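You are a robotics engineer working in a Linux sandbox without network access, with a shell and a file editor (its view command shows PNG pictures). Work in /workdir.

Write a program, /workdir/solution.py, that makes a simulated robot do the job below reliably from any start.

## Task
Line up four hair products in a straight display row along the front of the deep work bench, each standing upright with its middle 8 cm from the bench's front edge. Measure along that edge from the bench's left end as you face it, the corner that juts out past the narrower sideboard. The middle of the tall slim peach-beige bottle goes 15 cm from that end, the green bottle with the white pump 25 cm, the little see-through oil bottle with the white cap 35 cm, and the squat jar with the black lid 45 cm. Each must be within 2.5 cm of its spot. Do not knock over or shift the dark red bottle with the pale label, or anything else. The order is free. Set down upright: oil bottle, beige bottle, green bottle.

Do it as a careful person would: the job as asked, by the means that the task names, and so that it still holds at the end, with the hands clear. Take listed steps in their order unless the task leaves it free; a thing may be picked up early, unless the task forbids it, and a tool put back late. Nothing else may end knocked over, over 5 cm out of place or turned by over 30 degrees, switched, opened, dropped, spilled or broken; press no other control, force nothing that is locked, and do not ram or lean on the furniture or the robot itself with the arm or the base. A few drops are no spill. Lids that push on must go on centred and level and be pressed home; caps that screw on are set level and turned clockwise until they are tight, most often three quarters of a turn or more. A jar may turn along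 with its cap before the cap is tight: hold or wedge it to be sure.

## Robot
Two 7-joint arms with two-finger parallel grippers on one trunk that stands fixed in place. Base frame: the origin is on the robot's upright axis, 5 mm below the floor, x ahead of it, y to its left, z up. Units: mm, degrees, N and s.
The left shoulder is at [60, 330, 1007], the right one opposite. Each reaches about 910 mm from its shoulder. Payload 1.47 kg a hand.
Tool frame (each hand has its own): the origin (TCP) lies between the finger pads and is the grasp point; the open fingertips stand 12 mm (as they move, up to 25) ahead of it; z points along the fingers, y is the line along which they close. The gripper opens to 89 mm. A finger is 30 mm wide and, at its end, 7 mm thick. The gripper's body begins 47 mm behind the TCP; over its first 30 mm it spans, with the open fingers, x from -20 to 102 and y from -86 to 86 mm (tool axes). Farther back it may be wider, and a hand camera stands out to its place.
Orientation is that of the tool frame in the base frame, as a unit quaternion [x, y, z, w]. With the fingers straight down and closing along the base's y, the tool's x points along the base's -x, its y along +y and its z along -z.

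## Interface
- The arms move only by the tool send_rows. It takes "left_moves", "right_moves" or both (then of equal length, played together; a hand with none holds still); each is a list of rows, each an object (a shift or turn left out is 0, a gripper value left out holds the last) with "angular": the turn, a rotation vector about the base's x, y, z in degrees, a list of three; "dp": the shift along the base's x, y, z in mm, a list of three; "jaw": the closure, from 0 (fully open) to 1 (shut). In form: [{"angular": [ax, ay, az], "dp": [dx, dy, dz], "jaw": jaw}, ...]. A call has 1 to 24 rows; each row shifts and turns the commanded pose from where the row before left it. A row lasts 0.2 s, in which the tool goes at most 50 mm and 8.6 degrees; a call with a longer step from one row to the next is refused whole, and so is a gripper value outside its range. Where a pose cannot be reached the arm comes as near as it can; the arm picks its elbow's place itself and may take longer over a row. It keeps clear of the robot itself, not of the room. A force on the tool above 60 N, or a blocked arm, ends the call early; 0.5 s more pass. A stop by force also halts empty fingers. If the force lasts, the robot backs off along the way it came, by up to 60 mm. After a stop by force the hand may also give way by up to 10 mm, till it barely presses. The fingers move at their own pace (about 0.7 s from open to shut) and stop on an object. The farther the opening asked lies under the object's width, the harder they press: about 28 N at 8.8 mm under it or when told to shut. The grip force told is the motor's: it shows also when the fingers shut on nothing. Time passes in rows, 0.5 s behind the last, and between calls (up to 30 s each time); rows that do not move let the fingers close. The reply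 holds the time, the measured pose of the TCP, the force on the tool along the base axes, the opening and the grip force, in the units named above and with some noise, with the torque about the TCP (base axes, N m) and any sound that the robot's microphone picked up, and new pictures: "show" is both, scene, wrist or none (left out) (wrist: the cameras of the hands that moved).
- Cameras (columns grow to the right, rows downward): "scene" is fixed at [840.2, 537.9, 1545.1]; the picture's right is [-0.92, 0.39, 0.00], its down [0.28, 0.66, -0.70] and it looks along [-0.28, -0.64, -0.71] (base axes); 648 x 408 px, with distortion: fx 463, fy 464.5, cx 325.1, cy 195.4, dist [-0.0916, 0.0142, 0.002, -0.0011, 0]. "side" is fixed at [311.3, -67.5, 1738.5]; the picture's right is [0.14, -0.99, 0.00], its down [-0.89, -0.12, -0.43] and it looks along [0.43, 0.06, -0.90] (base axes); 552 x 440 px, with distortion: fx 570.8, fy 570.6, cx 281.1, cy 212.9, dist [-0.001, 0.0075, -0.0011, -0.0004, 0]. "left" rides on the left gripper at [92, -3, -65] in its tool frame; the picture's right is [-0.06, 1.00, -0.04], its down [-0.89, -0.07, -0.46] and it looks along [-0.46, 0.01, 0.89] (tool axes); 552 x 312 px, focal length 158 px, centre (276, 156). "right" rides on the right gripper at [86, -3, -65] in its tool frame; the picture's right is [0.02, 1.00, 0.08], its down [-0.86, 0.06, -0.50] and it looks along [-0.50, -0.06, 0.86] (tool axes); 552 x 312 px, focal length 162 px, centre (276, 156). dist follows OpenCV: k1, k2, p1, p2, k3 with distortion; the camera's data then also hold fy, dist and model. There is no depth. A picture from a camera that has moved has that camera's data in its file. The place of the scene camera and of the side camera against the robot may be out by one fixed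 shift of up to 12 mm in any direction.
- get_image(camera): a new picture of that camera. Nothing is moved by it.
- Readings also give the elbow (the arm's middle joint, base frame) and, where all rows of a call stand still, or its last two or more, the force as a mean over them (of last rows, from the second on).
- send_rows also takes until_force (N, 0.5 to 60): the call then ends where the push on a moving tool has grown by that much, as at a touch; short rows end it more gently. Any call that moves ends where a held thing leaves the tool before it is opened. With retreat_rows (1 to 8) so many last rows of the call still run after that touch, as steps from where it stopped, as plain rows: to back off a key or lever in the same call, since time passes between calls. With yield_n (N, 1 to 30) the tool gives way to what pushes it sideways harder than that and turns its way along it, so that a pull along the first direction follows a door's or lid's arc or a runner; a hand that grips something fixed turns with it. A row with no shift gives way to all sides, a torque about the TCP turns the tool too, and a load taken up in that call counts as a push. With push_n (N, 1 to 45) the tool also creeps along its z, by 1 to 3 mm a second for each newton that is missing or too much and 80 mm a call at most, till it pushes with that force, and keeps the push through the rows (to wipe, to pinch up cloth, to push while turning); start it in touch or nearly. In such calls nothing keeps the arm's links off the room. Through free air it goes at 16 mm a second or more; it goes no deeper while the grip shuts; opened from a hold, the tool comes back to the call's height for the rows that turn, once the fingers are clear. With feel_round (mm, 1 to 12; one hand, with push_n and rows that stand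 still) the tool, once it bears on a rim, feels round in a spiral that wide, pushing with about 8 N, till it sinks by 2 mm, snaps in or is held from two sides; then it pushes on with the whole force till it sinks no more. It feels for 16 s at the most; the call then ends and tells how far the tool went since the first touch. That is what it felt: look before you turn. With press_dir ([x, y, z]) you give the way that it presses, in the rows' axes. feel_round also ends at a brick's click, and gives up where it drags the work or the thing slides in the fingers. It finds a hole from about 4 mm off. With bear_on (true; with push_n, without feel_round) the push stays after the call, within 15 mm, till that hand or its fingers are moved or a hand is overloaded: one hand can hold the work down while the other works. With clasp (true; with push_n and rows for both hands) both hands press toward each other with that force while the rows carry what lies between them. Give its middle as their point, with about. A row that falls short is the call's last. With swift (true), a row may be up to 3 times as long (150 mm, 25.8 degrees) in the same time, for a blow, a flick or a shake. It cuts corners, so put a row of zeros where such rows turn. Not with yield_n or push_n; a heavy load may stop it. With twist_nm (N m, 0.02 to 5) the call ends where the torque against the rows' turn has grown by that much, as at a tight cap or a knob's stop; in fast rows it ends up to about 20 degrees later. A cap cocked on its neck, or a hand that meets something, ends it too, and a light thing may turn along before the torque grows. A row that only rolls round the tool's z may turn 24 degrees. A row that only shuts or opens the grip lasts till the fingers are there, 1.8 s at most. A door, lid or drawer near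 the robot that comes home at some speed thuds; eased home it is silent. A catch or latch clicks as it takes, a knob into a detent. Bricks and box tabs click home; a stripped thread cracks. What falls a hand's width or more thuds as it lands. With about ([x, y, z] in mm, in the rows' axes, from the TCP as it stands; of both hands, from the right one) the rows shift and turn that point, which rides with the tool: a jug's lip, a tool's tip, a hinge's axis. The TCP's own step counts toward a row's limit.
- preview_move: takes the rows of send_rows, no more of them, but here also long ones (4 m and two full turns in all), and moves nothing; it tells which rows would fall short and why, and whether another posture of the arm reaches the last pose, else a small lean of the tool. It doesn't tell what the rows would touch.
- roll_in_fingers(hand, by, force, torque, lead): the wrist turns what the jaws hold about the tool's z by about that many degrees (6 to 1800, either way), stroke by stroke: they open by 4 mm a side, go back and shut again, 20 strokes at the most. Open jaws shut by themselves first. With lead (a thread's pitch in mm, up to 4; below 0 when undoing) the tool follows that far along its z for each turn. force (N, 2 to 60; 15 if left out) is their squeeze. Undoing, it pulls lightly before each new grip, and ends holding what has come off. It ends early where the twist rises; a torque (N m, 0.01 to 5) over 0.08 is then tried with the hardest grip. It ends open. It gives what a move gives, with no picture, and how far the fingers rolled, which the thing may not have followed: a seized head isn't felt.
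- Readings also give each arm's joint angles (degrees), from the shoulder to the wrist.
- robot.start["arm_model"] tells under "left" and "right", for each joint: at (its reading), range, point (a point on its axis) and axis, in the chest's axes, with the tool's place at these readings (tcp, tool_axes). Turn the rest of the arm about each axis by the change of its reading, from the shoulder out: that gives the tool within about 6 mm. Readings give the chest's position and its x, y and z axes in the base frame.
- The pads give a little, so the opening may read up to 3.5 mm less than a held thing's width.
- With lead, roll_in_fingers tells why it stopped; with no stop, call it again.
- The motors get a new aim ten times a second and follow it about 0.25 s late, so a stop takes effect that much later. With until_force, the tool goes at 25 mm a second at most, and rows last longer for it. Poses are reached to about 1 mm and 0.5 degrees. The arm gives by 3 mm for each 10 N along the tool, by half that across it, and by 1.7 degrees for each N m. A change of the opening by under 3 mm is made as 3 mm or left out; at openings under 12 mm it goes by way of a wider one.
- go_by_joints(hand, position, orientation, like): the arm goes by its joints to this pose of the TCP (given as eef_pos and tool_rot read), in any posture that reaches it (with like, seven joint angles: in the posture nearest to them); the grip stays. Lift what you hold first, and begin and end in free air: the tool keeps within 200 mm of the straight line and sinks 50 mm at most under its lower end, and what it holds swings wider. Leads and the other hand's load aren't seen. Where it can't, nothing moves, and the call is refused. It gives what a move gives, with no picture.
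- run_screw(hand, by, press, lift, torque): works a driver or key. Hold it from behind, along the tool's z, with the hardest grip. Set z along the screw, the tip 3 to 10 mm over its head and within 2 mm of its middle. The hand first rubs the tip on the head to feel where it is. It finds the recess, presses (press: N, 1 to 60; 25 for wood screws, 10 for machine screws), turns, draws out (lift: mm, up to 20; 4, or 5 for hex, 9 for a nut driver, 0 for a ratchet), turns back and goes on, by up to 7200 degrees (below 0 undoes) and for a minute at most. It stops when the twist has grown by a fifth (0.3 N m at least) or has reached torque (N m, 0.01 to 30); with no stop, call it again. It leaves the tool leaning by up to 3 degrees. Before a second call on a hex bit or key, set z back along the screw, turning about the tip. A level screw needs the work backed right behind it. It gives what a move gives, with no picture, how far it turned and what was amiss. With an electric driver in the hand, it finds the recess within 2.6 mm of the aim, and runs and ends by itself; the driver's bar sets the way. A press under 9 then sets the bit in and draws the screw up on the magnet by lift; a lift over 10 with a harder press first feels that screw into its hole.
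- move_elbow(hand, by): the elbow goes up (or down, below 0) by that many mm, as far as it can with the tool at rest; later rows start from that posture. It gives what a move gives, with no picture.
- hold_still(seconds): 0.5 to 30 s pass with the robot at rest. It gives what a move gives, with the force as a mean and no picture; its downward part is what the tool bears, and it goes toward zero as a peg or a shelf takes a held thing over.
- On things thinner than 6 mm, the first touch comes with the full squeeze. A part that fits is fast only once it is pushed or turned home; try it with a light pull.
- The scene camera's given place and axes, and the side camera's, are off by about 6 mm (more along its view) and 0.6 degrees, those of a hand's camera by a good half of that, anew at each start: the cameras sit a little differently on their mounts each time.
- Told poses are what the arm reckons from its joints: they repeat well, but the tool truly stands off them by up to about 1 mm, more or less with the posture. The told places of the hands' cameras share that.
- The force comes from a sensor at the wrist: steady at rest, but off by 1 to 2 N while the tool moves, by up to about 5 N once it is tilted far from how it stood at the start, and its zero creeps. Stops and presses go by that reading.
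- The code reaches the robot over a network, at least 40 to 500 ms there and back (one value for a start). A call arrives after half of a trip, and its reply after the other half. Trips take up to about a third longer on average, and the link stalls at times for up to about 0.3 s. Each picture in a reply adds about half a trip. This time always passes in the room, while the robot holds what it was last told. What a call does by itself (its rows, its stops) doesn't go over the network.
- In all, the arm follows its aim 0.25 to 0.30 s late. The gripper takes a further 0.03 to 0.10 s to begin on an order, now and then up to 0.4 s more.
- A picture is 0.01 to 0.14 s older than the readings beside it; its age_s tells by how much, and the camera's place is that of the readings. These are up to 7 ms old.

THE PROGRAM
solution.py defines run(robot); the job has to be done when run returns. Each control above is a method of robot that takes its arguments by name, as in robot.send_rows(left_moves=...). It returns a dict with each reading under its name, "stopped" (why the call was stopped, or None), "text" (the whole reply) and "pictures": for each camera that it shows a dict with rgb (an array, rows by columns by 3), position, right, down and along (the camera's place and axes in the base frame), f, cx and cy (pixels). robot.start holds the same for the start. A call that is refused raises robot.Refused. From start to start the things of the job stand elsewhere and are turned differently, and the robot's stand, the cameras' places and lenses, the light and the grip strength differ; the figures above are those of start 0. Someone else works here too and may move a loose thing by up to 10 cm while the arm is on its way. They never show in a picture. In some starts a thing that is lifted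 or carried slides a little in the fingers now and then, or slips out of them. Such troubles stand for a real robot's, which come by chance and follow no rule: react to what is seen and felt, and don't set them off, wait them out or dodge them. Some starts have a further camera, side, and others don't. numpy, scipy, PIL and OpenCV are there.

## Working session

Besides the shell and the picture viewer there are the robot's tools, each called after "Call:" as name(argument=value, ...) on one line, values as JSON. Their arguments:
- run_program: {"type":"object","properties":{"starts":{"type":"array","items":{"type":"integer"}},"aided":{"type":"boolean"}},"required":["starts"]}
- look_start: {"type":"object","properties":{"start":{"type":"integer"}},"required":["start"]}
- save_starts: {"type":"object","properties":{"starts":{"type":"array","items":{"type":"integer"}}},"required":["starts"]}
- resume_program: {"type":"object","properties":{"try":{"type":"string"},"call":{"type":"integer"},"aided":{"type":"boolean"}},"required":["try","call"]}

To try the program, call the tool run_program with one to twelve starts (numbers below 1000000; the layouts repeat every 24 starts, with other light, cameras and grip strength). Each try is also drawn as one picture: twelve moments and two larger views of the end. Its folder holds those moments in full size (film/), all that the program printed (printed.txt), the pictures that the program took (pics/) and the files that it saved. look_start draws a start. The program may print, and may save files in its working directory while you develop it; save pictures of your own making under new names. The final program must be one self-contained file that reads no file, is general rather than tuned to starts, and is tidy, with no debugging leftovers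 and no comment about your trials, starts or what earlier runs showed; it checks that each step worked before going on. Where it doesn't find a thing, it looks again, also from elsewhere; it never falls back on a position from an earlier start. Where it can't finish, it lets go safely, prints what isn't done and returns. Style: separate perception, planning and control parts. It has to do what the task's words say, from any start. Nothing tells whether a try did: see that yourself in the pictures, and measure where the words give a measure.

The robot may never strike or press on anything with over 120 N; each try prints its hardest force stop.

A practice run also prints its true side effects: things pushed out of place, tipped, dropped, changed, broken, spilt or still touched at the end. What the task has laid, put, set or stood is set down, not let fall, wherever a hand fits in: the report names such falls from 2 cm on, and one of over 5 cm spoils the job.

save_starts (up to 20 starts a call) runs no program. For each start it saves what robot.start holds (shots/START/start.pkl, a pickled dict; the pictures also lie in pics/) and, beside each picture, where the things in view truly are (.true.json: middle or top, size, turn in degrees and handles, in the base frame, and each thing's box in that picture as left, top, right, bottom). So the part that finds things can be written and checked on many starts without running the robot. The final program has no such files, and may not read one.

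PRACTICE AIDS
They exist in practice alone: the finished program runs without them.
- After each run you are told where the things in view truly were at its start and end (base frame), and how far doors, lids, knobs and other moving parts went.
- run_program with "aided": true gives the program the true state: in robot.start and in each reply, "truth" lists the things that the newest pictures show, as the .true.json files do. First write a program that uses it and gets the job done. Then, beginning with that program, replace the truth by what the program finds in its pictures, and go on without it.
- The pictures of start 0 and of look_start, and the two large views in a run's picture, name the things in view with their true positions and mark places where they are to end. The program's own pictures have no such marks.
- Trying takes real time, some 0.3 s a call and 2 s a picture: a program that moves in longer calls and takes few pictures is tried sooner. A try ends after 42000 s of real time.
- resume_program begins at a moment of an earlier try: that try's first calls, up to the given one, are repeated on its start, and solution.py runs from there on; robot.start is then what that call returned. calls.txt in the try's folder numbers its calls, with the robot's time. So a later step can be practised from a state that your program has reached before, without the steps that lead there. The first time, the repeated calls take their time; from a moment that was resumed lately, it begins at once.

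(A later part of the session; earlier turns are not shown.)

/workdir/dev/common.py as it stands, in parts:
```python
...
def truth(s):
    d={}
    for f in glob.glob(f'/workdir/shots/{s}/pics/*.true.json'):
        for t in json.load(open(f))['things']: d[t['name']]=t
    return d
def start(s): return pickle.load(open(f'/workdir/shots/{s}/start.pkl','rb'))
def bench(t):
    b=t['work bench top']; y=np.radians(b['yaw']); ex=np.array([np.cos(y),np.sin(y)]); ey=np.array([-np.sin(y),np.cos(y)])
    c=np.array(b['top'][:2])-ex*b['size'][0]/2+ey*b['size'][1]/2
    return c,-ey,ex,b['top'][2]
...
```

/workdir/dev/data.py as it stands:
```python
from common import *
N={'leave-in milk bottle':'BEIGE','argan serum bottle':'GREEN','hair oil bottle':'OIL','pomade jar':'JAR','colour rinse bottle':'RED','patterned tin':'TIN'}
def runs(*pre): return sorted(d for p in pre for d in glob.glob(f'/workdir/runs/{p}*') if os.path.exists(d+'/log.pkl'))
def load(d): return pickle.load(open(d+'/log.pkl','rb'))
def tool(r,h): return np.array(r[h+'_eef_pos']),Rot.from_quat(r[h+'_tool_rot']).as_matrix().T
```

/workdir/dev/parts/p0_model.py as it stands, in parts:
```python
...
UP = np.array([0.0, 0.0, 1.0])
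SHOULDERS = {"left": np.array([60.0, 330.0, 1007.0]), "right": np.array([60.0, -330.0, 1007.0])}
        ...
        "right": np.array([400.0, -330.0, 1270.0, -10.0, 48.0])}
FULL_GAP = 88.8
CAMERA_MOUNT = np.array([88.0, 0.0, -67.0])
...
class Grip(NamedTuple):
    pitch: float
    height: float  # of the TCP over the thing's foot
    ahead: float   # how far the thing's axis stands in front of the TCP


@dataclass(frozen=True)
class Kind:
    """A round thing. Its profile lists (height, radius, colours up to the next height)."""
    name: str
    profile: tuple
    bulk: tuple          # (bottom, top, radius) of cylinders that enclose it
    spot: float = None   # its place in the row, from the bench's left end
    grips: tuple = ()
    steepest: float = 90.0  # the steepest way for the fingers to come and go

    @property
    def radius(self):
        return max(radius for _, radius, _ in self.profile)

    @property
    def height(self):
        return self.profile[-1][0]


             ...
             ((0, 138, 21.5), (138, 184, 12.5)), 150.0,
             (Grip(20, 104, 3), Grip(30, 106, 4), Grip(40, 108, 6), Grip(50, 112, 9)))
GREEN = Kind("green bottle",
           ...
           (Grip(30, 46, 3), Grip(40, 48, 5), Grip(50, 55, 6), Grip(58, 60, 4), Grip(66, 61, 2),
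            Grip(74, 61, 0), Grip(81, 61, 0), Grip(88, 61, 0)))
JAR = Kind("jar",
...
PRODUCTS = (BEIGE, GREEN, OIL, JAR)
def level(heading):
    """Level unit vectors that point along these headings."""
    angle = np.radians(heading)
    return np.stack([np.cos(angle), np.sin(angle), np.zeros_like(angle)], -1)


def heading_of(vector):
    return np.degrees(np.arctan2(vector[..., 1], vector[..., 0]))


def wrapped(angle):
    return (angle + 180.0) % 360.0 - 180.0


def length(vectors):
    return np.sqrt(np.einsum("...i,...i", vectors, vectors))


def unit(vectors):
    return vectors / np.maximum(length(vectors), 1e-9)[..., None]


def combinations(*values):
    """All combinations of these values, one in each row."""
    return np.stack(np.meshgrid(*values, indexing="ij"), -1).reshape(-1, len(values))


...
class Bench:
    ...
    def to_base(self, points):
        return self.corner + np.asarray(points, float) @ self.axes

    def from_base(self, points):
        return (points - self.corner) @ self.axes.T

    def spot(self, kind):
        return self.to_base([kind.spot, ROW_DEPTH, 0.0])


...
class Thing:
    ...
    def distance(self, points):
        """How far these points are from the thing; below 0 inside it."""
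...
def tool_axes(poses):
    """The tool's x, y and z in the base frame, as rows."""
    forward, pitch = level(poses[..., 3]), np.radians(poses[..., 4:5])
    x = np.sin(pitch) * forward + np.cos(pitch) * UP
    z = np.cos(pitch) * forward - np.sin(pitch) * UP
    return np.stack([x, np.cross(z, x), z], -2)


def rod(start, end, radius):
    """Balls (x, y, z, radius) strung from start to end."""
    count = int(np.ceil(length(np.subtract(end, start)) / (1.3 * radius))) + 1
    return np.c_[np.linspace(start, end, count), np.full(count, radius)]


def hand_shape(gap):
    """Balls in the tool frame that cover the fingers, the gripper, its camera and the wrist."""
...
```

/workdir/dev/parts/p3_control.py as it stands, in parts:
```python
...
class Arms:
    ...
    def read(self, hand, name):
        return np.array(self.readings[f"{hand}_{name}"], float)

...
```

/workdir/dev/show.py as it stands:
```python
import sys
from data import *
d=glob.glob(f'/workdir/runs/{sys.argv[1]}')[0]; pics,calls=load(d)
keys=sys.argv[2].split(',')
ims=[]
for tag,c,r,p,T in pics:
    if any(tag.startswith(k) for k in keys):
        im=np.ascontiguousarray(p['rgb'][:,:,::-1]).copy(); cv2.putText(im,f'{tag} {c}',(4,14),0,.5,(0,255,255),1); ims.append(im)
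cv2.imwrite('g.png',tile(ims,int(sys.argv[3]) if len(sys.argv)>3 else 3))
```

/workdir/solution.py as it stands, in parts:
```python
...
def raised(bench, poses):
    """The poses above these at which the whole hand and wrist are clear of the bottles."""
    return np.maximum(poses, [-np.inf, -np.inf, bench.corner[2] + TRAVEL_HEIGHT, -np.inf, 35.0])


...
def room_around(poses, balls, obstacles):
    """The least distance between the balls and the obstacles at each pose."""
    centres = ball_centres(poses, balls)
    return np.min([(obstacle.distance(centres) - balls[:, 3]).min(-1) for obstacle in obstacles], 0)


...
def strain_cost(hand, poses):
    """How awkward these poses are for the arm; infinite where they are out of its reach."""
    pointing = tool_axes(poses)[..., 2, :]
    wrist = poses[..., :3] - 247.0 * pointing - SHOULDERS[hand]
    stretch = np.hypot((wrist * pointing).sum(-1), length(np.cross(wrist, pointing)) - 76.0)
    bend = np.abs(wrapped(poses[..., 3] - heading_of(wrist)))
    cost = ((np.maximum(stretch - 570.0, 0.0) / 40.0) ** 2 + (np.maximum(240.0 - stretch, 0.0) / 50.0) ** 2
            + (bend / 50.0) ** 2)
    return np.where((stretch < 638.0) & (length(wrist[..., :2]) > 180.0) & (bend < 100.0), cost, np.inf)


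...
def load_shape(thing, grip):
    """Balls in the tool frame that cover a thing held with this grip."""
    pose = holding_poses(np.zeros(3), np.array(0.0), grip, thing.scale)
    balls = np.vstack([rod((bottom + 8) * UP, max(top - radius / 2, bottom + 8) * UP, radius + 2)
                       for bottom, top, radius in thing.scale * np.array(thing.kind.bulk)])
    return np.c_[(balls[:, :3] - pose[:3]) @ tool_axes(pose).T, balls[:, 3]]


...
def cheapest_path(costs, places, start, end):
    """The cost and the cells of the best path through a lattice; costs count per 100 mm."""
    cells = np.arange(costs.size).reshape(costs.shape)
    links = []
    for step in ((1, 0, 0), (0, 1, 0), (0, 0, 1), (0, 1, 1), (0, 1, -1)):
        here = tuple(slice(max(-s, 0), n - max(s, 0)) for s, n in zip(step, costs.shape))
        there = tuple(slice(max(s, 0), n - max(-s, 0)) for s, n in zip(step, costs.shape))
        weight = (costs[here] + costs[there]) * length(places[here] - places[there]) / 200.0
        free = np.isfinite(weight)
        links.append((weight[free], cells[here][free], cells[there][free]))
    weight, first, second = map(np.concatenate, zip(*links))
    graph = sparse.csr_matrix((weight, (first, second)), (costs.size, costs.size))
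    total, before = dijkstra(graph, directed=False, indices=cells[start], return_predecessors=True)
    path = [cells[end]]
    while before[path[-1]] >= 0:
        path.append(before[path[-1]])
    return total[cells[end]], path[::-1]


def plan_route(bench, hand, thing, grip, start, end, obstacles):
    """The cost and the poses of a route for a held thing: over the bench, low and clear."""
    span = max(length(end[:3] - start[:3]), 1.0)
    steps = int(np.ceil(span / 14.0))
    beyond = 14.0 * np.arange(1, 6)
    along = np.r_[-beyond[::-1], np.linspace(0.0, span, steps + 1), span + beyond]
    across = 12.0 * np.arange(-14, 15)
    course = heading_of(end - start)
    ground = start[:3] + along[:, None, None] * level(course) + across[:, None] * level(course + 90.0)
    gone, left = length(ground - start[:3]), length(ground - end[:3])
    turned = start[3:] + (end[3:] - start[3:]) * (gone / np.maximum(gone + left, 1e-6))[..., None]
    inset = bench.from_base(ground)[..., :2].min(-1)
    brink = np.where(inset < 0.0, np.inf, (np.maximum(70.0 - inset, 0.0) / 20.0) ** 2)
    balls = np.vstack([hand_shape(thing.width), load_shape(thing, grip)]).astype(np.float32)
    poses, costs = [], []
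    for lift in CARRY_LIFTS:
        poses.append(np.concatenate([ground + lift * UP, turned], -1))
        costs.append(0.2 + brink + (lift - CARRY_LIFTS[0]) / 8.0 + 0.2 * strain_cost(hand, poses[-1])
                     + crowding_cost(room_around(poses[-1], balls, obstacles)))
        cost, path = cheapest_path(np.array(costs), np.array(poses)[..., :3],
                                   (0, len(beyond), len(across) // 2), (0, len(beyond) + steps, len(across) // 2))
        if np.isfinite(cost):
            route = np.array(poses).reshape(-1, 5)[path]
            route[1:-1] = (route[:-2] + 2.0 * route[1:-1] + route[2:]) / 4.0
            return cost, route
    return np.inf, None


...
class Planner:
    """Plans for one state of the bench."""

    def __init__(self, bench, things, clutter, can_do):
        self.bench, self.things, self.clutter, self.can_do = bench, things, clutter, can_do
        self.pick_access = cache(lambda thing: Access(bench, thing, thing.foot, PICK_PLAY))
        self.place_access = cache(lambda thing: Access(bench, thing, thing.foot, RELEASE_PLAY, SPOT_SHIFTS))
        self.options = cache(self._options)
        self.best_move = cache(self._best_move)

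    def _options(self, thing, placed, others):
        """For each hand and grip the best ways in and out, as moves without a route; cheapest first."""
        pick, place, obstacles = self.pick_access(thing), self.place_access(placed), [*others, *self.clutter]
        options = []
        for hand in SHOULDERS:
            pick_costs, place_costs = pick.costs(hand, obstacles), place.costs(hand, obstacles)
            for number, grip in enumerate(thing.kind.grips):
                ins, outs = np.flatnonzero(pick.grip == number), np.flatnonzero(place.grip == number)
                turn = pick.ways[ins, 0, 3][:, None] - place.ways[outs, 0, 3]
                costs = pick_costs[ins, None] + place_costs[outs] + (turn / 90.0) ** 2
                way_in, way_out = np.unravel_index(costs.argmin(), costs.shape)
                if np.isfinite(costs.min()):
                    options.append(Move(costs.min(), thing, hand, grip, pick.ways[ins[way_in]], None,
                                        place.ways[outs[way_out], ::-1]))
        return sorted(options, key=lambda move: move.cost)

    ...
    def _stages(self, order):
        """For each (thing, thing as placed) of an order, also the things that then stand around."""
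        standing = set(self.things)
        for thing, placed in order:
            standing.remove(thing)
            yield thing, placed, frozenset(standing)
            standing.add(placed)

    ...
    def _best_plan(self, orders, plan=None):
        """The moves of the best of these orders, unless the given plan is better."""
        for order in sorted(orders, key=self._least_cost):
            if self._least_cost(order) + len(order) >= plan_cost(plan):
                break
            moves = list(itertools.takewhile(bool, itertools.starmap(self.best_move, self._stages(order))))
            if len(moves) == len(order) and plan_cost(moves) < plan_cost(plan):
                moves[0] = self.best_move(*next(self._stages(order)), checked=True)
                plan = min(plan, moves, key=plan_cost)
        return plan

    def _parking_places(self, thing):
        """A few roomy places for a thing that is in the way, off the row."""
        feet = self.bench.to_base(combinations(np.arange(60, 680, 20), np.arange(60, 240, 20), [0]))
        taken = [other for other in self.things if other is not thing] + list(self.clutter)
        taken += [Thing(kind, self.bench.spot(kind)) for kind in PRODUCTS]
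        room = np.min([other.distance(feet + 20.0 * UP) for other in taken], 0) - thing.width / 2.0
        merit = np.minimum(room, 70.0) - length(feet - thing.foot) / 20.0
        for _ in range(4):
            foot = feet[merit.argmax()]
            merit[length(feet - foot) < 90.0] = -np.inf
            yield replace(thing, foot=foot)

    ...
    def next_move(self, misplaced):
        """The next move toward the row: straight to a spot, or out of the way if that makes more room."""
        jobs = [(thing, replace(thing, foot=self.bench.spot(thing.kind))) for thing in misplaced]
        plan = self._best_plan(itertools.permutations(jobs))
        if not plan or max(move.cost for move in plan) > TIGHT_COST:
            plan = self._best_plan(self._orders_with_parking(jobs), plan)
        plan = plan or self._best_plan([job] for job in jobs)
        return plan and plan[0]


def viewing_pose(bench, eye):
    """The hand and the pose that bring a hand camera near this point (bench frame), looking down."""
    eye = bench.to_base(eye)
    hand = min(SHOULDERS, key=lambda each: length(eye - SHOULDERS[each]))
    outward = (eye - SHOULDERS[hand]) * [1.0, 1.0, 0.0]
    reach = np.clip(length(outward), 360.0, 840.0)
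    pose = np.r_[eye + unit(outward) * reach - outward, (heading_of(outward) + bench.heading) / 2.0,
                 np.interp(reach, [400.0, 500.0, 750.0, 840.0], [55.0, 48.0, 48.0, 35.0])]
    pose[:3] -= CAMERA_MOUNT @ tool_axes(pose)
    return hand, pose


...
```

```bash
cd /workdir/dev/parts; python - <<'E'
s=open('p0_model.py').read()
s=s.replace('''    ahead: float   # how far the thing's axis stands in front of the TCP
''','''    ahead: float   # how far the thing's axis stands in front of the TCP
    by_cap: bool = False
''')
s=s.replace('''Grip(74, 61, 0), Grip(81, 61, 0), Grip(88, 61, 0)))''','''Grip(76, 61, 0), Grip(88, 61, 0), Grip(38, 98, 11, True), Grip(50, 100, 10, True),
            Grip(58, 101, 8, True), Grip(66, 101, 6, True), Grip(80, 100, 2, True)))''')
s=s.replace('''Grip(40, 108, 6), Grip(50, 112, 9)))''','''Grip(40, 108, 6), Grip(50, 112, 9),
              Grip(35, 166, 9, True), Grip(52, 168, 7, True), Grip(70, 168, 3, True)))''')
s=s.replace('''    @property
    def width(self):
        return 2.0 * self.kind.radius * self.scale
''','''    def width(self, grip):
        return 2.0 * self.scale * (self.kind.profile[-1][1] if grip.by_cap else self.kind.radius)
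''')
open('p0_model.py','w').write(s)
E
cat > p2_planning.py <<'E'
# ==================================================================================== planning

TRAVEL_HEIGHT = 325.0  # of the TCP over the bench
STAND_OFF = 70.0       # the hand's last stop before a thing, and its first one after it
CARRY_LIFTS = np.array([12.0, 45.0, 90.0, 160.0, 230.0])
LEAST_ROOM = 3.0
PICK_PLAY, RELEASE_PLAY = 26.0, 18.0  # how much wider than the thing the fingers open
SPOT_SHIFTS = np.array([[0, 0, 0], [-8, 0, 0], [8, 0, 0], [0, -8, 0], [0, 8, 0]], float)
MOVE_COST, CAP_COST, TIGHT_COST = 2.0, 3.0, 9.0


class Move(NamedTuple):
    cost: float
    thing: Thing
    hand: str
    grip: Grip
    way_in: np.ndarray   # poses: overhead, stand-off, at the thing
    route: np.ndarray    # poses with the thing lifted
    way_out: np.ndarray  # poses: at the spot, stand-off, overhead


def raised(bench, poses):
    """The poses above these at which the whole hand and wrist are clear of the bottles."""
    return np.maximum(poses, [-np.inf, -np.inf, bench.corner[2] + TRAVEL_HEIGHT, -np.inf, 35.0])


def gap_around(thing, grip, play):
    return min(thing.width(grip) + play, FULL_GAP)


def ball_centres(poses, balls):
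    return (poses[..., None, :3] + balls[:, :3] @ tool_axes(poses)).astype(np.float32)


def room_around(poses, balls, obstacles):
    """The least distance between the balls and the obstacles at each pose."""
    centres = ball_centres(poses, balls)
    return np.min([(obstacle.distance(centres) - balls[:, 3]).min(-1) for obstacle in obstacles], 0)


def crowding_cost(room):
    return np.where(room < LEAST_ROOM, np.inf, (np.maximum(28.0 - room, 0.0) / 9.0) ** 3)


def strain_cost(hand, poses):
    """How awkward these poses are for the arm; infinite where they are out of its reach."""
    pointing = tool_axes(poses)[..., 2, :]
    wrist = poses[..., :3] - WRIST_LENGTH * pointing - SHOULDERS[hand]
    stretch = np.hypot((wrist * pointing).sum(-1), length(np.cross(wrist, pointing)) - 76.0)
    bend = np.abs(wrapped(poses[..., 3] - heading_of(wrist)))
    cost = ((np.maximum(stretch - 570.0, 0.0) / 40.0) ** 2 + (np.maximum(240.0 - stretch, 0.0) / 50.0) ** 2
            + (bend / 50.0) ** 2)
    return np.where((stretch < 638.0) & (length(wrist[..., :2]) > 180.0) & (bend < 100.0), cost, np.inf)


def holding_poses(thing, grip, headings):
    """The poses that hold the thing where it stands."""
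    tcp = thing.foot + thing.scale * grip.height * UP - grip.ahead * level(headings)
    return np.c_[tcp, headings, np.full(len(headings), grip.pitch)]


def load_shape(thing, grip):
    """Balls in the tool frame that cover a thing held with this grip."""
    pose = holding_poses(thing, grip, np.zeros(1))[0]
    balls = np.vstack([rod((bottom + 8) * UP, max(top - radius / 2, bottom + 8) * UP, radius + 2)
                       for bottom, top, radius in thing.scale * np.array(thing.kind.bulk)])
    return np.c_[(thing.foot + balls[:, :3] - pose[:3]) @ tool_axes(pose).T, balls[:, 3]]


class Access:
    """All the ways for an open hand between travel height and one grip on a thing."""

    def __init__(self, bench, thing, grip, play, shifts=SPOT_SHIFTS[:1]):
        shift, turn, steep = combinations(range(len(shifts)), range(-96, 97, 6), (0, 1)).T
        hold = holding_poses(thing, grip, bench.heading + turn)
        hold[:, :3] += shifts[shift] @ bench.axes
        slope = np.radians(np.where(steep, thing.kind.steepest, grip.pitch))[:, None]
        near = hold.copy()
        near[:, :3] += STAND_OFF * (np.sin(slope) * UP - np.cos(slope) * level(hold[:, 3]))
        overhead = raised(bench, hold + 1.8 * (near - hold))
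        ways = np.stack([overhead, near, hold], 1)
        extra = 0.3 * steep + length(shifts[shift]) / 3.0 + CAP_COST * grip.by_cap
        efforts = np.array([strain_cost(hand, ways).max(1) + extra for hand in SHOULDERS])
        usable = np.isfinite(efforts).any(0)
        passed = np.concatenate([np.linspace(hold, near, 4, axis=1),
                                 np.linspace(near, overhead, 9, axis=1)[:, [1, 2, 3, 5, 8]]], 1)
        self.ways, self._effort = ways[usable], dict(zip(SHOULDERS, efforts[:, usable]))
        self._balls = hand_shape(gap_around(thing, grip, play)).astype(np.float32)
        self._centres = ball_centres(passed[usable], self._balls)
        self._room = {}

    def costs(self, hand, obstacles):
        for obstacle in obstacles:
            if obstacle not in self._room:
                self._room[obstacle] = (obstacle.distance(self._centres) - self._balls[:, 3]).min((1, 2))
        return self._effort[hand] + crowding_cost(np.min([self._room[each] for each in obstacles], 0))


def cheapest_path(costs, places, start, end):
    """The cost and the cells of the best path through a lattice; costs count per 100 mm."""
    cells = np.arange(costs.size).reshape(costs.shape)
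    links = []
    for step in ((1, 0, 0), (0, 1, 0), (0, 0, 1), (0, 1, 1), (0, 1, -1)):
        here = tuple(slice(max(-s, 0), n - max(s, 0)) for s, n in zip(step, costs.shape))
        there = tuple(slice(max(s, 0), n - max(-s, 0)) for s, n in zip(step, costs.shape))
        weight = (costs[here] + costs[there]) * length(places[here] - places[there]) / 200.0
        free = np.isfinite(weight)
        links.append((weight[free], cells[here][free], cells[there][free]))
    weight, first, second = map(np.concatenate, zip(*links))
    graph = sparse.csr_matrix((weight, (first, second)), (costs.size, costs.size))
    total, before = dijkstra(graph, directed=False, indices=cells[start], return_predecessors=True)
    path = [cells[end]]
    while before[path[-1]] >= 0:
        path.append(before[path[-1]])
    return total[cells[end]], path[::-1]


def plan_route(bench, hand, thing, grip, start, end, obstacles):
    """The cost and the poses of a route for a held thing: over the bench, low and clear."""
    span = max(length(end[:3] - start[:3]), 1.0)
    steps = int(np.ceil(span / 14.0))
    beyond = 14.0 * np.arange(1, 6)
    along = np.r_[-beyond[::-1], np.linspace(0.0, span, steps + 1), span + beyond]
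    across = 12.0 * np.arange(-14, 15)
    course = heading_of(end - start)
    ground = start[:3] + along[:, None, None] * level(course) + across[:, None] * level(course + 90.0)
    gone, left = length(ground - start[:3]), length(ground - end[:3])
    turned = start[3:] + (end[3:] - start[3:]) * (gone / np.maximum(gone + left, 1e-6))[..., None]
    inset = bench.from_base(ground)[..., :2].min(-1)
    brink = np.where(inset < -15.0, np.inf, (np.maximum(70.0 - inset, 0.0) / 20.0) ** 2)
    balls = np.vstack([hand_shape(thing.width(grip)), load_shape(thing, grip)]).astype(np.float32)
    poses, costs = [], []
    for lift in CARRY_LIFTS:
        poses.append(np.concatenate([ground + lift * UP, turned], -1))
        costs.append(0.2 + brink + (lift - CARRY_LIFTS[0]) / 8.0 + 0.2 * strain_cost(hand, poses[-1])
                     + crowding_cost(room_around(poses[-1], balls, obstacles)))
        cost, path = cheapest_path(np.array(costs), np.array(poses)[..., :3],
                                   (0, len(beyond), len(across) // 2), (0, len(beyond) + steps, len(across) // 2))
        if np.isfinite(cost):
            route = np.array(poses).reshape(-1, 5)[path]
            route[1:-1] = (route[:-2] + 2.0 * route[1:-1] + route[2:]) / 4.0
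            return cost, route
    return np.inf, None


def plan_cost(moves):
    return sum(move.cost + MOVE_COST for move in moves) if moves and all(moves) else np.inf


class Planner:
    """Plans for one state of the bench."""

    def __init__(self, bench, things, clutter, can_do):
        self.bench, self.things, self.clutter, self.can_do = bench, things, clutter, can_do
        self.pick_access = cache(lambda thing, grip: Access(bench, thing, grip, PICK_PLAY))
        self.place_access = cache(lambda thing, grip: Access(bench, thing, grip, RELEASE_PLAY, SPOT_SHIFTS))
        self.options = cache(self._options)
        self.best_move = cache(self._best_move)

    def _options(self, thing, placed, others):
        """For each hand and grip the best ways in and out, as moves without a route; cheapest first."""
        in_row = length(placed.foot - self.bench.spot(placed.kind)) < 1.0
        obstacles, options = [*others, *self.clutter], []
        for hand, grip in itertools.product(SHOULDERS, thing.kind.grips):
            pick = self.pick_access(thing, grip)
            place = (self.place_access if in_row else self.pick_access)(placed, grip)
            turn = pick.ways[:, 0, 3, None] - place.ways[:, 0, 3]
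            costs = pick.costs(hand, obstacles)[:, None] + place.costs(hand, obstacles) + (turn / 90.0) ** 2
            if np.isfinite(costs).any():
                way_in, way_out = np.unravel_index(costs.argmin(), costs.shape)
                options.append(Move(costs.min(), thing, hand, grip, pick.ways[way_in], None,
                                    place.ways[way_out, ::-1]))
        return sorted(options, key=lambda move: move.cost)

    def _best_move(self, thing, placed, others, checked=False):
        best = None
        for move in self.options(thing, placed, others):
            if best and move.cost + 2.0 > best.cost:
                break
            cost, route = plan_route(self.bench, move.hand, thing, move.grip, move.way_in[-1],
                                     move.way_out[0], [*others, *self.clutter])
            move = move._replace(cost=move.cost + cost, route=route)
            if move.cost < (best.cost if best else np.inf) and (not checked or self.can_do(move)):
                best = move
        return best

    def _stages(self, order):
        """For each (thing, thing as placed) of an order, also the things that then stand around."""
        standing = set(self.things)
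        for thing, placed in order:
            standing.remove(thing)
            yield thing, placed, frozenset(standing)
            standing.add(placed)

    def _least_cost(self, order):
        cost = 0.0
        for stage in self._stages(order):
            if not self.options(*stage):
                return np.inf
            cost += self.options(*stage)[0].cost + MOVE_COST
        return cost

    def _best_plan(self, orders, plan=None):
        """The moves of the best of these orders, unless the given plan is better."""
        for order in sorted(orders, key=self._least_cost):
            if self._least_cost(order) + len(order) >= plan_cost(plan):
                break
            moves = list(itertools.takewhile(bool, itertools.starmap(self.best_move, self._stages(order))))
            if len(moves) == len(order) and plan_cost(moves) < plan_cost(plan):
                moves[0] = self.best_move(*next(self._stages(order)), checked=True)
                plan = min(plan, moves, key=plan_cost)
        return plan

    def _parking_places(self, thing):
        """A few roomy places for a thing that is in the way, off the row."""
        feet = self.bench.to_base(combinations(np.arange(60, 680, 20), np.arange(60, 240, 20), [0]))
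        taken = [other for other in self.things if other is not thing] + list(self.clutter)
        taken += [Thing(kind, self.bench.spot(kind)) for kind in PRODUCTS]
        room = np.min([other.distance(feet + 20.0 * UP) for other in taken], 0) - thing.kind.radius
        merit = np.minimum(room, 70.0) - length(feet - thing.foot) / 20.0
        for _ in range(4):
            foot = feet[merit.argmax()]
            merit[length(feet - foot) < 90.0] = -np.inf
            yield replace(thing, foot=foot)

    def _orders_with_parking(self, jobs):
        for thing, placed in jobs:
            others = [job for job in jobs if job[0] is not thing]
            for parked in self._parking_places(thing):
                aside, onward = (thing, parked), (parked, placed)
                yield from (order for order in itertools.permutations([aside, onward, *others])
                            if order.index(aside) < order.index(onward))

    def next_move(self, misplaced):
        """The next move toward the row: straight to a spot, or out of the way if that makes more room."""
        jobs = [(thing, replace(thing, foot=self.bench.spot(thing.kind))) for thing in misplaced]
        plan = self._best_plan(itertools.permutations(jobs))
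        if not plan or max(move.cost for move in plan) > TIGHT_COST:
            plan = self._best_plan(self._orders_with_parking(jobs), plan)
        plan = plan or self._best_plan([job] for job in jobs)
        return plan and plan[0]


def viewing_pose(bench, eye):
    """The hand and the pose that bring a hand camera near this point (bench frame), looking down."""
    eye = bench.to_base(eye)
    hand = min(SHOULDERS, key=lambda each: length(eye - SHOULDERS[each]))
    outward = (eye - SHOULDERS[hand]) * [1.0, 1.0, 0.0]
    reach = np.clip(length(outward), 360.0, 840.0)
    pose = np.r_[eye + unit(outward) * reach - outward, (heading_of(outward) + bench.heading) / 2.0,
                 np.interp(reach, [400.0, 500.0, 750.0, 840.0], [55.0, 48.0, 48.0, 35.0])]
    pose[:3] -= CAMERA_MOUNT @ tool_axes(pose)
    return hand, raised(bench, pose)


E
sed -i 's/^FULL_GAP = 88.8/FULL_GAP = 88.8\nWRIST_LENGTH = 247.0/' p0_model.py
cat p0_model.py p2_planning.py p3_control.py aided_job.py > ../../solution.py; cd ..; export OMP_NUM_THREADS=1 OPENBLAS_NUM_THREADS=1; (timeout 550 python t_plan.py 0 1 2 3 4 5 6 7 8 9 10 11 > a.txt 2>&1 & timeout 550 python t_plan.py 12 13 14 15 16 17 18 19 20 21 22 23 > b.txt 2>&1; wait); cat a.txt b.txt | sed 's/ l12//g; s/ e0//g'
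```

```text
0: bei l p30 -24>24 c2.4 e120 5s | jar r p35 24>18 c0.4 3s | oil r p58 36>30 c11.5 2s | gre l p30 -6>-18 c0.6 0s | bei l p30 -30>-12 c0.8 0s | 
1: bei r p40 36>42 c0.2 1s | jar r p35 30>6 c1.2 1s | oil l p58 -48>-42 c2.2 1s | gre r p30 48>36 c2.2 0s | 
2: bei r p20 36>36 c0.3 e120 3s | jar l p45 -12>-36 c0.7 1s | oil r p76 0>42 c2.0 1s | gre l p30 -6>-24 c1.1 0s | bei l p30 -30>-12 c0.7 0s | 
3: bei r p40 36>42 c0.2 3s | jar r p35 30>24 c0.4 1s | gre r p30 42>36 c2.9 1s | oil r p66 18>24 c15.8 0s | 
4: gre l p30 -12>-42 c1.1 e331 5s | jar l p45 -18>-30 c0.5 1s | bei l p40 -30>-12 c0.7 1s | gre r p30 12>36 c1.2 0s | oil r p66 12>30 c2.1 0s | 
5: bei r p20 30>36 c1.0 e120 3s | jar r p45 24>18 c0.4 3s | gre r p30 48>36 c1.3 2s | bei l p30 -30>-12 c0.7 1s | oil r p38 -18>24 c9.1 0s | 
6: jar l p45 -24>-48 c0.9 7s | gre l p30 0>-18 c0.6 e112 4s | bei r p50 24>42 c0.7 1s | gre r p30 30>36 c0.2 0s | oil r p66 6>30 c2.2 0s | 
7: bei l p50 -18>-12 c0.2 e104 5s | jar r p45 30>18 c0.4 3s | gre l p30 -6>-18 c0.6 2s | bei l p50 -54>-18 c1.9 1s | oil r p66 84>30 c10.6 1s | 
8: bei l p30 -78>-36 c4.7 1s | jar r p35 36>18 c0.9 1s | oil r p58 24>60 c5.5 1s | gre r p30 36>36 c0.8 0s | 
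9: bei r p30 36>36 c0.3 e120 3s | jar r p35 24>18 c0.4 1s | oil r p66 18>24 c8.6 1s | gre l p30 -6>-24 c1.2 0s | bei l p30 -30>-18 c0.7 0s | 
10: bei r p30 36>36 c0.3 e120 3s | jar r p45 24>18 c0.4 3s | oil r p80 -6>24 c10.2 2s | gre l p30 -24>-24 c1.2 0s | bei l p30 -30>-12 c0.7 0s | 
11: bei r p50 30>42 c0.2 1s | oil r p88 12>18 c0.5 1s | jar r p72 18>18 c0.8 0s | gre r p30 66>66 c4.7 0s | 
12: gre r p30 48>42 c0.2 e122 7s | gre r p30 42>42 c0.1 e150 4s | bei r p50 24>48 c0.7 1s | jar r p88 30>36 c8.4 e8 1s | oil r p88 12>54 c1.2 1s | gre r p30 78>54 c5.8 0s | 
13: bei r p50 36>42 c0.3 1s | oil r p88 30>30 c7.2 1s | jar r p72 24>30 c1.1 0s | gre r p30 96>66 c5.7 0s | 
14: bei l p20 -36>-12 c1.7 e108 6s | jar l p35 -24>-36 c0.9 3s | oil r p30 60>6 c4.6 e311 2s | oil r p58 12>0 c2.7 1s | gre l p30 36>-18 c6.6 0s | bei l p50 -6>-12 c0.3 0s | 
15: bei l p20 -24>-18 c1.0 1s | jar r p45 36>12 c1.6 1s | oil r p66 12>48 c2.7 0s | gre r p30 60>36 c1.3 0s | 
16: gre l p30 -12>-12 c0.1 e177 14s | jar l p35 -24>-36 c0.6 13s | gre l p30 -12>-18 c0.2 e124 3s | bei r p50 18>36 c0.8 1s | oil r p66 6>48 c1.7 0s | gre r p30 42>36 c0.7 0s | 
17: bei l p30 -30>-12 c0.8 2s | jar r p45 30>24 c0.4 1s | oil r p66 0>48 c1.9 0s | gre r p30 42>36 c2.6 0s | 
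18: bei l p20 -24>12 c1.6 e140 5s | jar l p45 -18>-30 c0.4 3s | oil r p66 30>30 c14.7 2s | gre l p30 0>-18 c0.6 0s | bei l p20 -24>-12 c0.7 0s | 
19: jar l p35 -18>-24 c0.7 7s | gre l p30 -6>-18 c0.5 e112 4s | bei r p50 24>42 c0.7 1s | gre r p30 30>36 c0.2 1s | oil r p66 12>30 c3.1 0s | 
20: bei l p20 -18>36 c5.6 e140 3s | jar l p35 -18>-30 c0.6 1s | oil r p58 0>0 c3.0 1s | gre l p30 -6>-18 c0.4 0s | bei l p20 -24>-6 c0.7 0s | 
21: bei l p20 -30>-12 c3.8 e120 8s | jar r p35 24>24 c0.5 1s | oil r p66 6>48 c1.8 1s | gre l p30 0>-18 c1.2 0s | bei l p30 -30>-12 c0.8 0s | 
22: gre r p30 36>-6 c3.4 e340 7s | jar l p45 -24>-36 c0.4 1s | bei r p40 18>36 c0.6 1s | gre r p30 -6>30 c1.1 1s | oil r p66 -18>18 c3.0 0s | 
23: gre r p30 24>-30 c8.6 e122 5s | bei l p30 -12>-6 c0.2 1s | jar r p72 30>0 c0.8 1s | oil r p76 18>42 c1.8 0s | gre r p30 72>54 c2.7 0s | 
```

```bash
cd /workdir/dev; python show.py 010_start100 over,near,at,held,left 5; python - <<'E'
import cv2
im=cv2.imread('/workdir/dev/g.png'); cv2.imwrite('/workdir/dev/g.png',cv2.resize(im,None,fx=.72,fy=.72,interpolation=cv2.INTER_AREA))
from data import *
pics,calls=load('/workdir/runs/010_start100')
print(pics[0][4]['argan serum bottle'], pics[0][4]['work bench top'], {k:v for k,v in pics[5][3].items() if k!='rgb'}, list(pics[5][2]))
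E
cat t_cal.py
```

```text
{'name': 'argan serum bottle', 'centre': [739.0, 169.0, 906.0], 'size': [59.0, 59.0, 178.0], 'yaw': 23.0, 'tilt': 0, 'foot_top_z': [817.0, 995.0]} {'name': 'work bench top', 'top': [930.0, -395.0, 817.0], 'size': [760.0, 1320.0], 'yaw': -5.0} {'position': array([ 417.5, -336.2, 1374.9]), 'right': array([-0.2, -1. ,  0. ]), 'down': array([-0.9,  0.2, -0.3]), 'along': array([ 0.3, -0.1, -1. ]), 'f': 153.8, 'cx': 276.0, 'cy': 156.0, 'age_s': 0.032} ['stopped', 'text', 'time', 'left_eef_pos', 'left_tool_rot', 'left_force', 'left_wrist_torque', 'left_finger_gap', 'left_gripper_force', 'left_joint angles', 'left_elbow', 'right_eef_pos', 'right_tool_rot', 'right_force', 'right_wrist_torque', 'right_finger_gap', 'right_gripper_force', 'right_joint angles', 'right_elbow', "right joints allow a turn about the tool's z of", 'chest position', 'chest axes']
from data import *
from lib import *
import time
E=[];ims=[]
for d in runs('009','010'):
    P,C=load(d); o=d[-8:]
    for h in('left','right'):
        sh=[(View(p),*tool(r,h)) for tag,c,r,p,T in P if c==h and tag in('start','rest','survey')]
        e,s=mount_error(sh); e2,s2=mount_error(sh[:2]); E.append(e); o+=f' | {e} {s:.2f} d2 {e2-e}'
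        if len(ims)<6:
            im=np.mean([v.rgb for v,_,_ in sh],0)[...,::-1]; im=cv2.resize((np.clip(im*2.5,0,1)**.8*255).astype(np.uint8),None,fx=4,fy=4,interpolation=cv2.INTER_CUBIC)
            v,t,A=sh[0]
            for sg in(-1,1):
                for a,b in PAD_EDGES:
                    for q in np.linspace(a,b,4): cv2.circle(im,tuple(np.round((v.pixels(t+(q*[1,sg,1]-e)@A)+.5)*4-.5).astype(int).tolist()),1,(0,0,255),-1)
            x,y=(v.pixels(t+np.array([0,-50,-5])@A)*4).astype(int); ims.append(im[y-170:y+170,x-150:x+150])
    print(o)
print(np.mean(E,0),np.std(E,0)); cv2.imwrite('g.png',tile(ims,6))
```

View /workdir/dev/g.png

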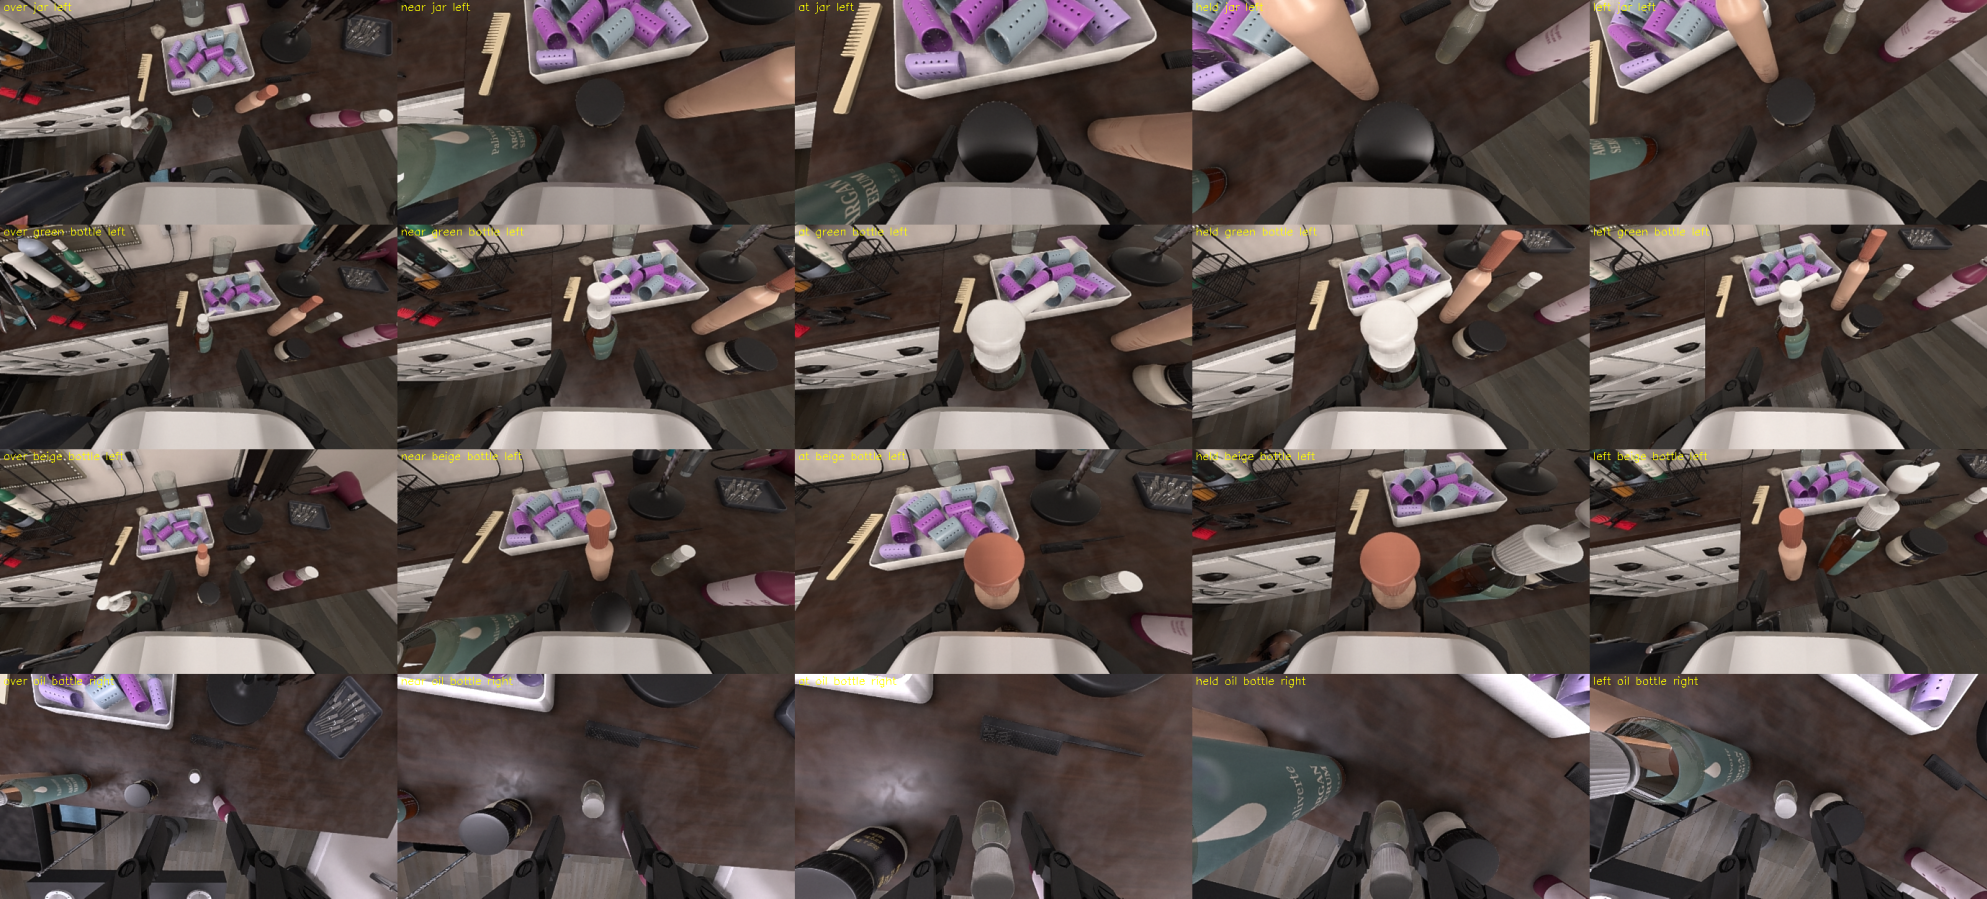

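```bash
cd /workdir/dev; python --version; cat >> data.py <<'E'
def true_bench(T0,L):
    b=T0['work bench top']; sc=b['size'][0]/760; top=np.array(b['top'])
    d=np.array(T0['pomade jar']['centre'])-top
    yaw=L.heading_of(d)-np.degrees(np.arctan2(390,-200)); yaw=L.wrapped(yaw)
    if abs(yaw-b['yaw'])>.75: yaw=b['yaw']
    return L.Bench(top-L.level(yaw)*400*sc-L.level(yaw-90)*690*sc,yaw),sc
def true_things(T,L,sc):
    return {getattr(L,k):L.Thing(getattr(L,k),np.r_[T[n]['centre'][:2],T[n]['foot_top_z'][0]],sc) for n,k in N.items() if n in T and k!='TIN'}
E
cat > t4.py <<'E'
from data import *
import lib as L
for s in range(40):
    T=truth(s); b,sc=true_bench(T,L); print(s,T['work bench top']['yaw'],round(b.heading,2),round(sc,3),b.from_base(np.zeros(3)),[T[n]['size'][2] for n in N if n in T],sorted(set(T)-set(N)-{'work bench top'}))
E
cat parts/p0_model.py parts/p1a_view.py > lib.py; python t4.py
```

```text
Python 3.13.15
0 -3.0 -3.45 1.0 [ 348.  -606.4 -820. ] [180.0, 178.0, 96.0, 60.0, 148.0] ['argan serum pump', 'colour rinse bottle cap', 'leave-in milk bottle cap', 'pomade jar lid']
1 0.0 -0.41 1.0 [ 375.9 -562.3 -805. ] [180.0, 178.0, 96.0, 60.0, 148.0] ['argan serum pump', 'colour rinse bottle cap', 'hair oil bottle cap', 'leave-in milk bottle cap']
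2 -6.0 -5.91 1.0 [ 315.5 -566.7 -824. ] [180.0, 178.0, 96.0, 60.0, 148.0] ['argan serum pump', 'colour rinse bottle cap', 'leave-in milk bottle cap']
3 -3.0 -2.66 0.984 [ 356.9 -599.4 -803. ] [177.0, 175.0, 95.0, 59.0, 146.0] ['colour rinse bottle cap', 'leave-in milk bottle cap']
4 -5.0 -4.74 1.0 [ 373.2 -559.5 -817. ] [180.0, 178.0, 96.0, 60.0, 148.0] ['argan serum pump', 'colour rinse bottle cap', 'hair oil bottle cap', 'leave-in milk bottle cap', 'pomade jar lid']
5 -2.0 -1.75 1.0 [ 326.5 -568.6 -812. ] [180.0, 178.0, 96.0, 60.0, 148.0] ['argan serum pump', 'colour rinse bottle cap', 'leave-in milk bottle cap']
6 -5.0 -5.2 1.0 [ 381.4 -567.  -805. ] [180.0, 178.0, 96.0, 60.0, 148.0] ['colour rinse bottle cap', 'hair oil bottle cap', 'leave-in milk bottle cap']
7 -2.0 -1.71 0.983 [ 347.6 -561.2 -797. ] [177.0, 175.0, 94.0, 59.0, 145.0] ['colour rinse bottle cap', 'hair oil bottle cap', 'leave-in milk bottle cap']
8 3.0 2.81 1.0 [ 335.2 -588.8 -815. ] [180.0, 178.0, 96.0, 60.0, 148.0] ['argan serum pump', 'colour rinse bottle cap', 'hair oil bottle cap', 'leave-in milk bottle cap']
9 -4.0 -4.33 1.0 [ 310.1 -556.4 -822. ] [180.0, 178.0, 96.0, 60.0, 148.0] ['colour rinse bottle cap', 'leave-in milk bottle cap']
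10 -7.0 -6.98 1.0 [ 319.2 -571.2 -813. ] [180.0, 178.0, 96.0, 60.0, 148.0] ['argan serum pump', 'colour rinse bottle cap', 'hair oil bottle cap', 'leave-in milk bottle cap', 'pomade jar lid']
11 -47.0 -46.91 1.0 [ 296.3 -588.8 -821. ] [180.0, 178.0, 96.0, 60.0, 148.0] ['argan serum pump', 'colour rinse bottle cap', 'hair oil bottle cap', 'large hair roller', 'leave-in milk bottle cap', 'left back hair section', 'left crown hair section', 'left nape hair section', 'pomade jar lid', 'small hair roller']
12 -40.0 -39.87 0.984 [ 360.8 -557.5 -805. ] [177.0, 175.0, 94.0, 59.0, 146.0, 144.0] ['centre crown hair section', 'colour rinse bottle cap', 'hair oil bottle cap', 'leave-in milk bottle cap', 'left back hair section', 'left crown hair section', 'left nape hair section', 'pomade jar lid', 'rat-tail comb']
13 -39.0 -39.0 1.0 [ 319.3 -556.4 -824. ] [180.0, 178.0, 96.0, 60.0, 148.0, 135.0] ['centre crown hair section', 'colour rinse bottle cap', 'hair oil bottle cap', 'leave-in milk bottle cap', 'left back hair section', 'left crown hair section', 'left nape hair section', 'pomade jar lid', 'small hair roller']
14 1.0 0.72 0.984 [ 306.  -647.7 -801. ] [177.0, 175.0, 94.0, 59.0, 146.0] ['colour rinse bottle cap']
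15 4.0 4.4 1.0 [ 300.8 -566.  -820. ] [180.0, 178.0, 96.0, 60.0, 148.0] ['argan serum pump', 'colour rinse bottle cap', 'hair oil bottle cap']
16 -1.0 -1.46 1.0 [ 338.2 -594.3 -820. ] [180.0, 178.0, 96.0, 60.0, 148.0] ['argan serum pump', 'colour rinse bottle cap']
17 0.0 0.12 1.0 [ 368.1 -555.3 -825. ] [180.0, 178.0, 96.0, 60.0, 148.0] ['argan serum pump', 'colour rinse bottle cap', 'leave-in milk bottle cap']
18 0.0 0.0 1.0 [ 370. -595. -812.] [180.0, 178.0, 96.0, 60.0, 148.0] ['argan serum pump', 'colour rinse bottle cap', 'leave-in milk bottle cap']
19 -5.0 -5.45 1.0 [ 380.1 -584.9 -824. ] [180.0, 178.0, 96.0, 60.0, 148.0, 146.0] ['argan serum pump', 'colour rinse bottle cap', 'leave-in milk bottle cap']
20 -3.0 -2.92 1.0 [ 366.3 -634.8 -825. ] [180.0, 178.0, 96.0, 60.0, 148.0] ['argan serum pump', 'colour rinse bottle cap', 'hair oil bottle cap', 'leave-in milk bottle cap']
21 0.0 -0.41 1.0 [ 362.1 -592.4 -811. ] [180.0, 178.0, 96.0, 60.0, 148.0] ['argan serum pump', 'colour rinse bottle cap', 'hair oil bottle cap', 'leave-in milk bottle cap', 'pomade jar lid']
22 3.0 2.69 1.0 [ 328.9 -595.1 -809. ] [180.0, 178.0, 96.0, 60.0, 148.0] ['argan serum pump', 'colour rinse bottle cap', 'hair oil bottle cap', 'leave-in milk bottle cap']
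23 -38.0 -38.05 1.0 [ 352.4 -564.  -809. ] [180.0, 178.0, 96.0, 60.0, 148.0] ['argan serum pump', 'centre crown hair section', 'colour rinse bottle cap', 'hair oil bottle cap', 'leave-in milk bottle cap', 'left back hair section', 'left crown hair section', 'left nape hair section', 'pomade jar lid', 'right nape hair section']
24 -3.0 -3.45 1.0 [ 348.  -606.4 -820. ] [180.0, 178.0, 96.0, 60.0, 148.0] ['argan serum pump', 'colour rinse bottle cap', 'leave-in milk bottle cap']
25 0.0 -0.41 1.0 [ 375.9 -562.3 -805. ] [180.0, 178.0, 96.0, 60.0, 148.0] ['argan serum pump', 'colour rinse bottle cap', 'hair oil bottle cap', 'leave-in milk bottle cap', 'pomade jar lid']
26 -6.0 -5.91 1.0 [ 315.5 -566.7 -824. ] [180.0, 178.0, 96.0, 60.0, 148.0] ['argan serum pump', 'colour rinse bottle cap', 'leave-in milk bottle cap']
27 -3.0 -2.66 0.984 [ 356.9 -599.4 -803. ] [177.0, 175.0, 95.0, 59.0, 146.0] ['colour rinse bottle cap', 'hair oil bottle cap', 'leave-in milk bottle cap']
28 -5.0 -4.74 1.0 [ 373.2 -559.5 -817. ] [180.0, 178.0, 96.0, 60.0, 148.0] ['argan serum pump', 'colour rinse bottle cap', 'hair oil bottle cap', 'leave-in milk bottle cap', 'pomade jar lid']
29 -2.0 -1.75 1.0 [ 326.5 -568.6 -812. ] [180.0, 178.0, 96.0, 60.0, 148.0] ['argan serum pump', 'colour rinse bottle cap', 'leave-in milk bottle cap']
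30 -5.0 -5.2 1.0 [ 381.4 -567.  -805. ] [180.0, 178.0, 96.0, 60.0, 148.0] ['argan serum pump', 'colour rinse bottle cap', 'leave-in milk bottle cap']
31 -2.0 -1.71 0.983 [ 347.6 -561.2 -797. ] [177.0, 175.0, 94.0, 59.0, 145.0] ['argan serum pump', 'colour rinse bottle cap', 'hair oil bottle cap', 'leave-in milk bottle cap', 'pomade jar lid']
32 3.0 2.81 1.0 [ 335.2 -588.8 -815. ] [180.0, 178.0, 96.0, 60.0, 148.0] ['argan serum pump', 'colour rinse bottle cap', 'hair oil bottle cap', 'leave-in milk bottle cap']
33 -4.0 -4.33 1.0 [ 310.1 -556.4 -822. ] [180.0, 178.0, 96.0, 60.0, 148.0, 144.0] ['argan serum pump', 'colour rinse bottle cap', 'hair oil bottle cap', 'leave-in milk bottle cap', 'pomade jar lid']
34 -7.0 -6.98 1.0 [ 319.2 -571.2 -813. ] [180.0, 178.0, 96.0, 60.0, 148.0] ['colour rinse bottle cap', 'hair oil bottle cap', 'leave-in milk bottle cap', 'pomade jar lid']
35 -47.0 -46.91 1.0 [ 296.3 -588.8 -821. ] [180.0, 178.0, 96.0, 60.0, 148.0] ['argan serum pump', 'colour rinse bottle cap', 'hair oil bottle cap', 'large hair roller', 'leave-in milk bottle cap', 'medium hair roller', 'pomade jar lid', 'small hair roller']
36 -40.0 -40.0 0.984 [ 362.3 -557.4 -805. ] [177.0, 175.0, 94.0, 59.0, 146.0, 144.0] ['centre crown hair section', 'colour rinse bottle cap', 'hair oil bottle cap', 'leave-in milk bottle cap', 'left back hair section', 'left crown hair section', 'left nape hair section', 'rat-tail comb', 'right nape hair section']
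37 -39.0 -39.0 1.0 [ 319.3 -556.4 -824. ] [180.0, 178.0, 96.0, 60.0, 148.0] ['colour rinse bottle cap', 'hair oil bottle cap', 'large hair roller', 'leave-in milk bottle cap', 'left back hair section', 'left nape hair section', 'medium hair roller', 'pomade jar lid', 'small hair roller']
38 1.0 0.72 0.984 [ 306.  -647.7 -801. ] [177.0, 175.0, 94.0, 59.0, 146.0] ['colour rinse bottle cap']
39 4.0 4.4 1.0 [ 300.8 -566.  -820. ] [180.0, 178.0, 96.0, 60.0, 148.0] ['argan serum pump', 'colour rinse bottle cap', 'hair oil bottle cap']
```

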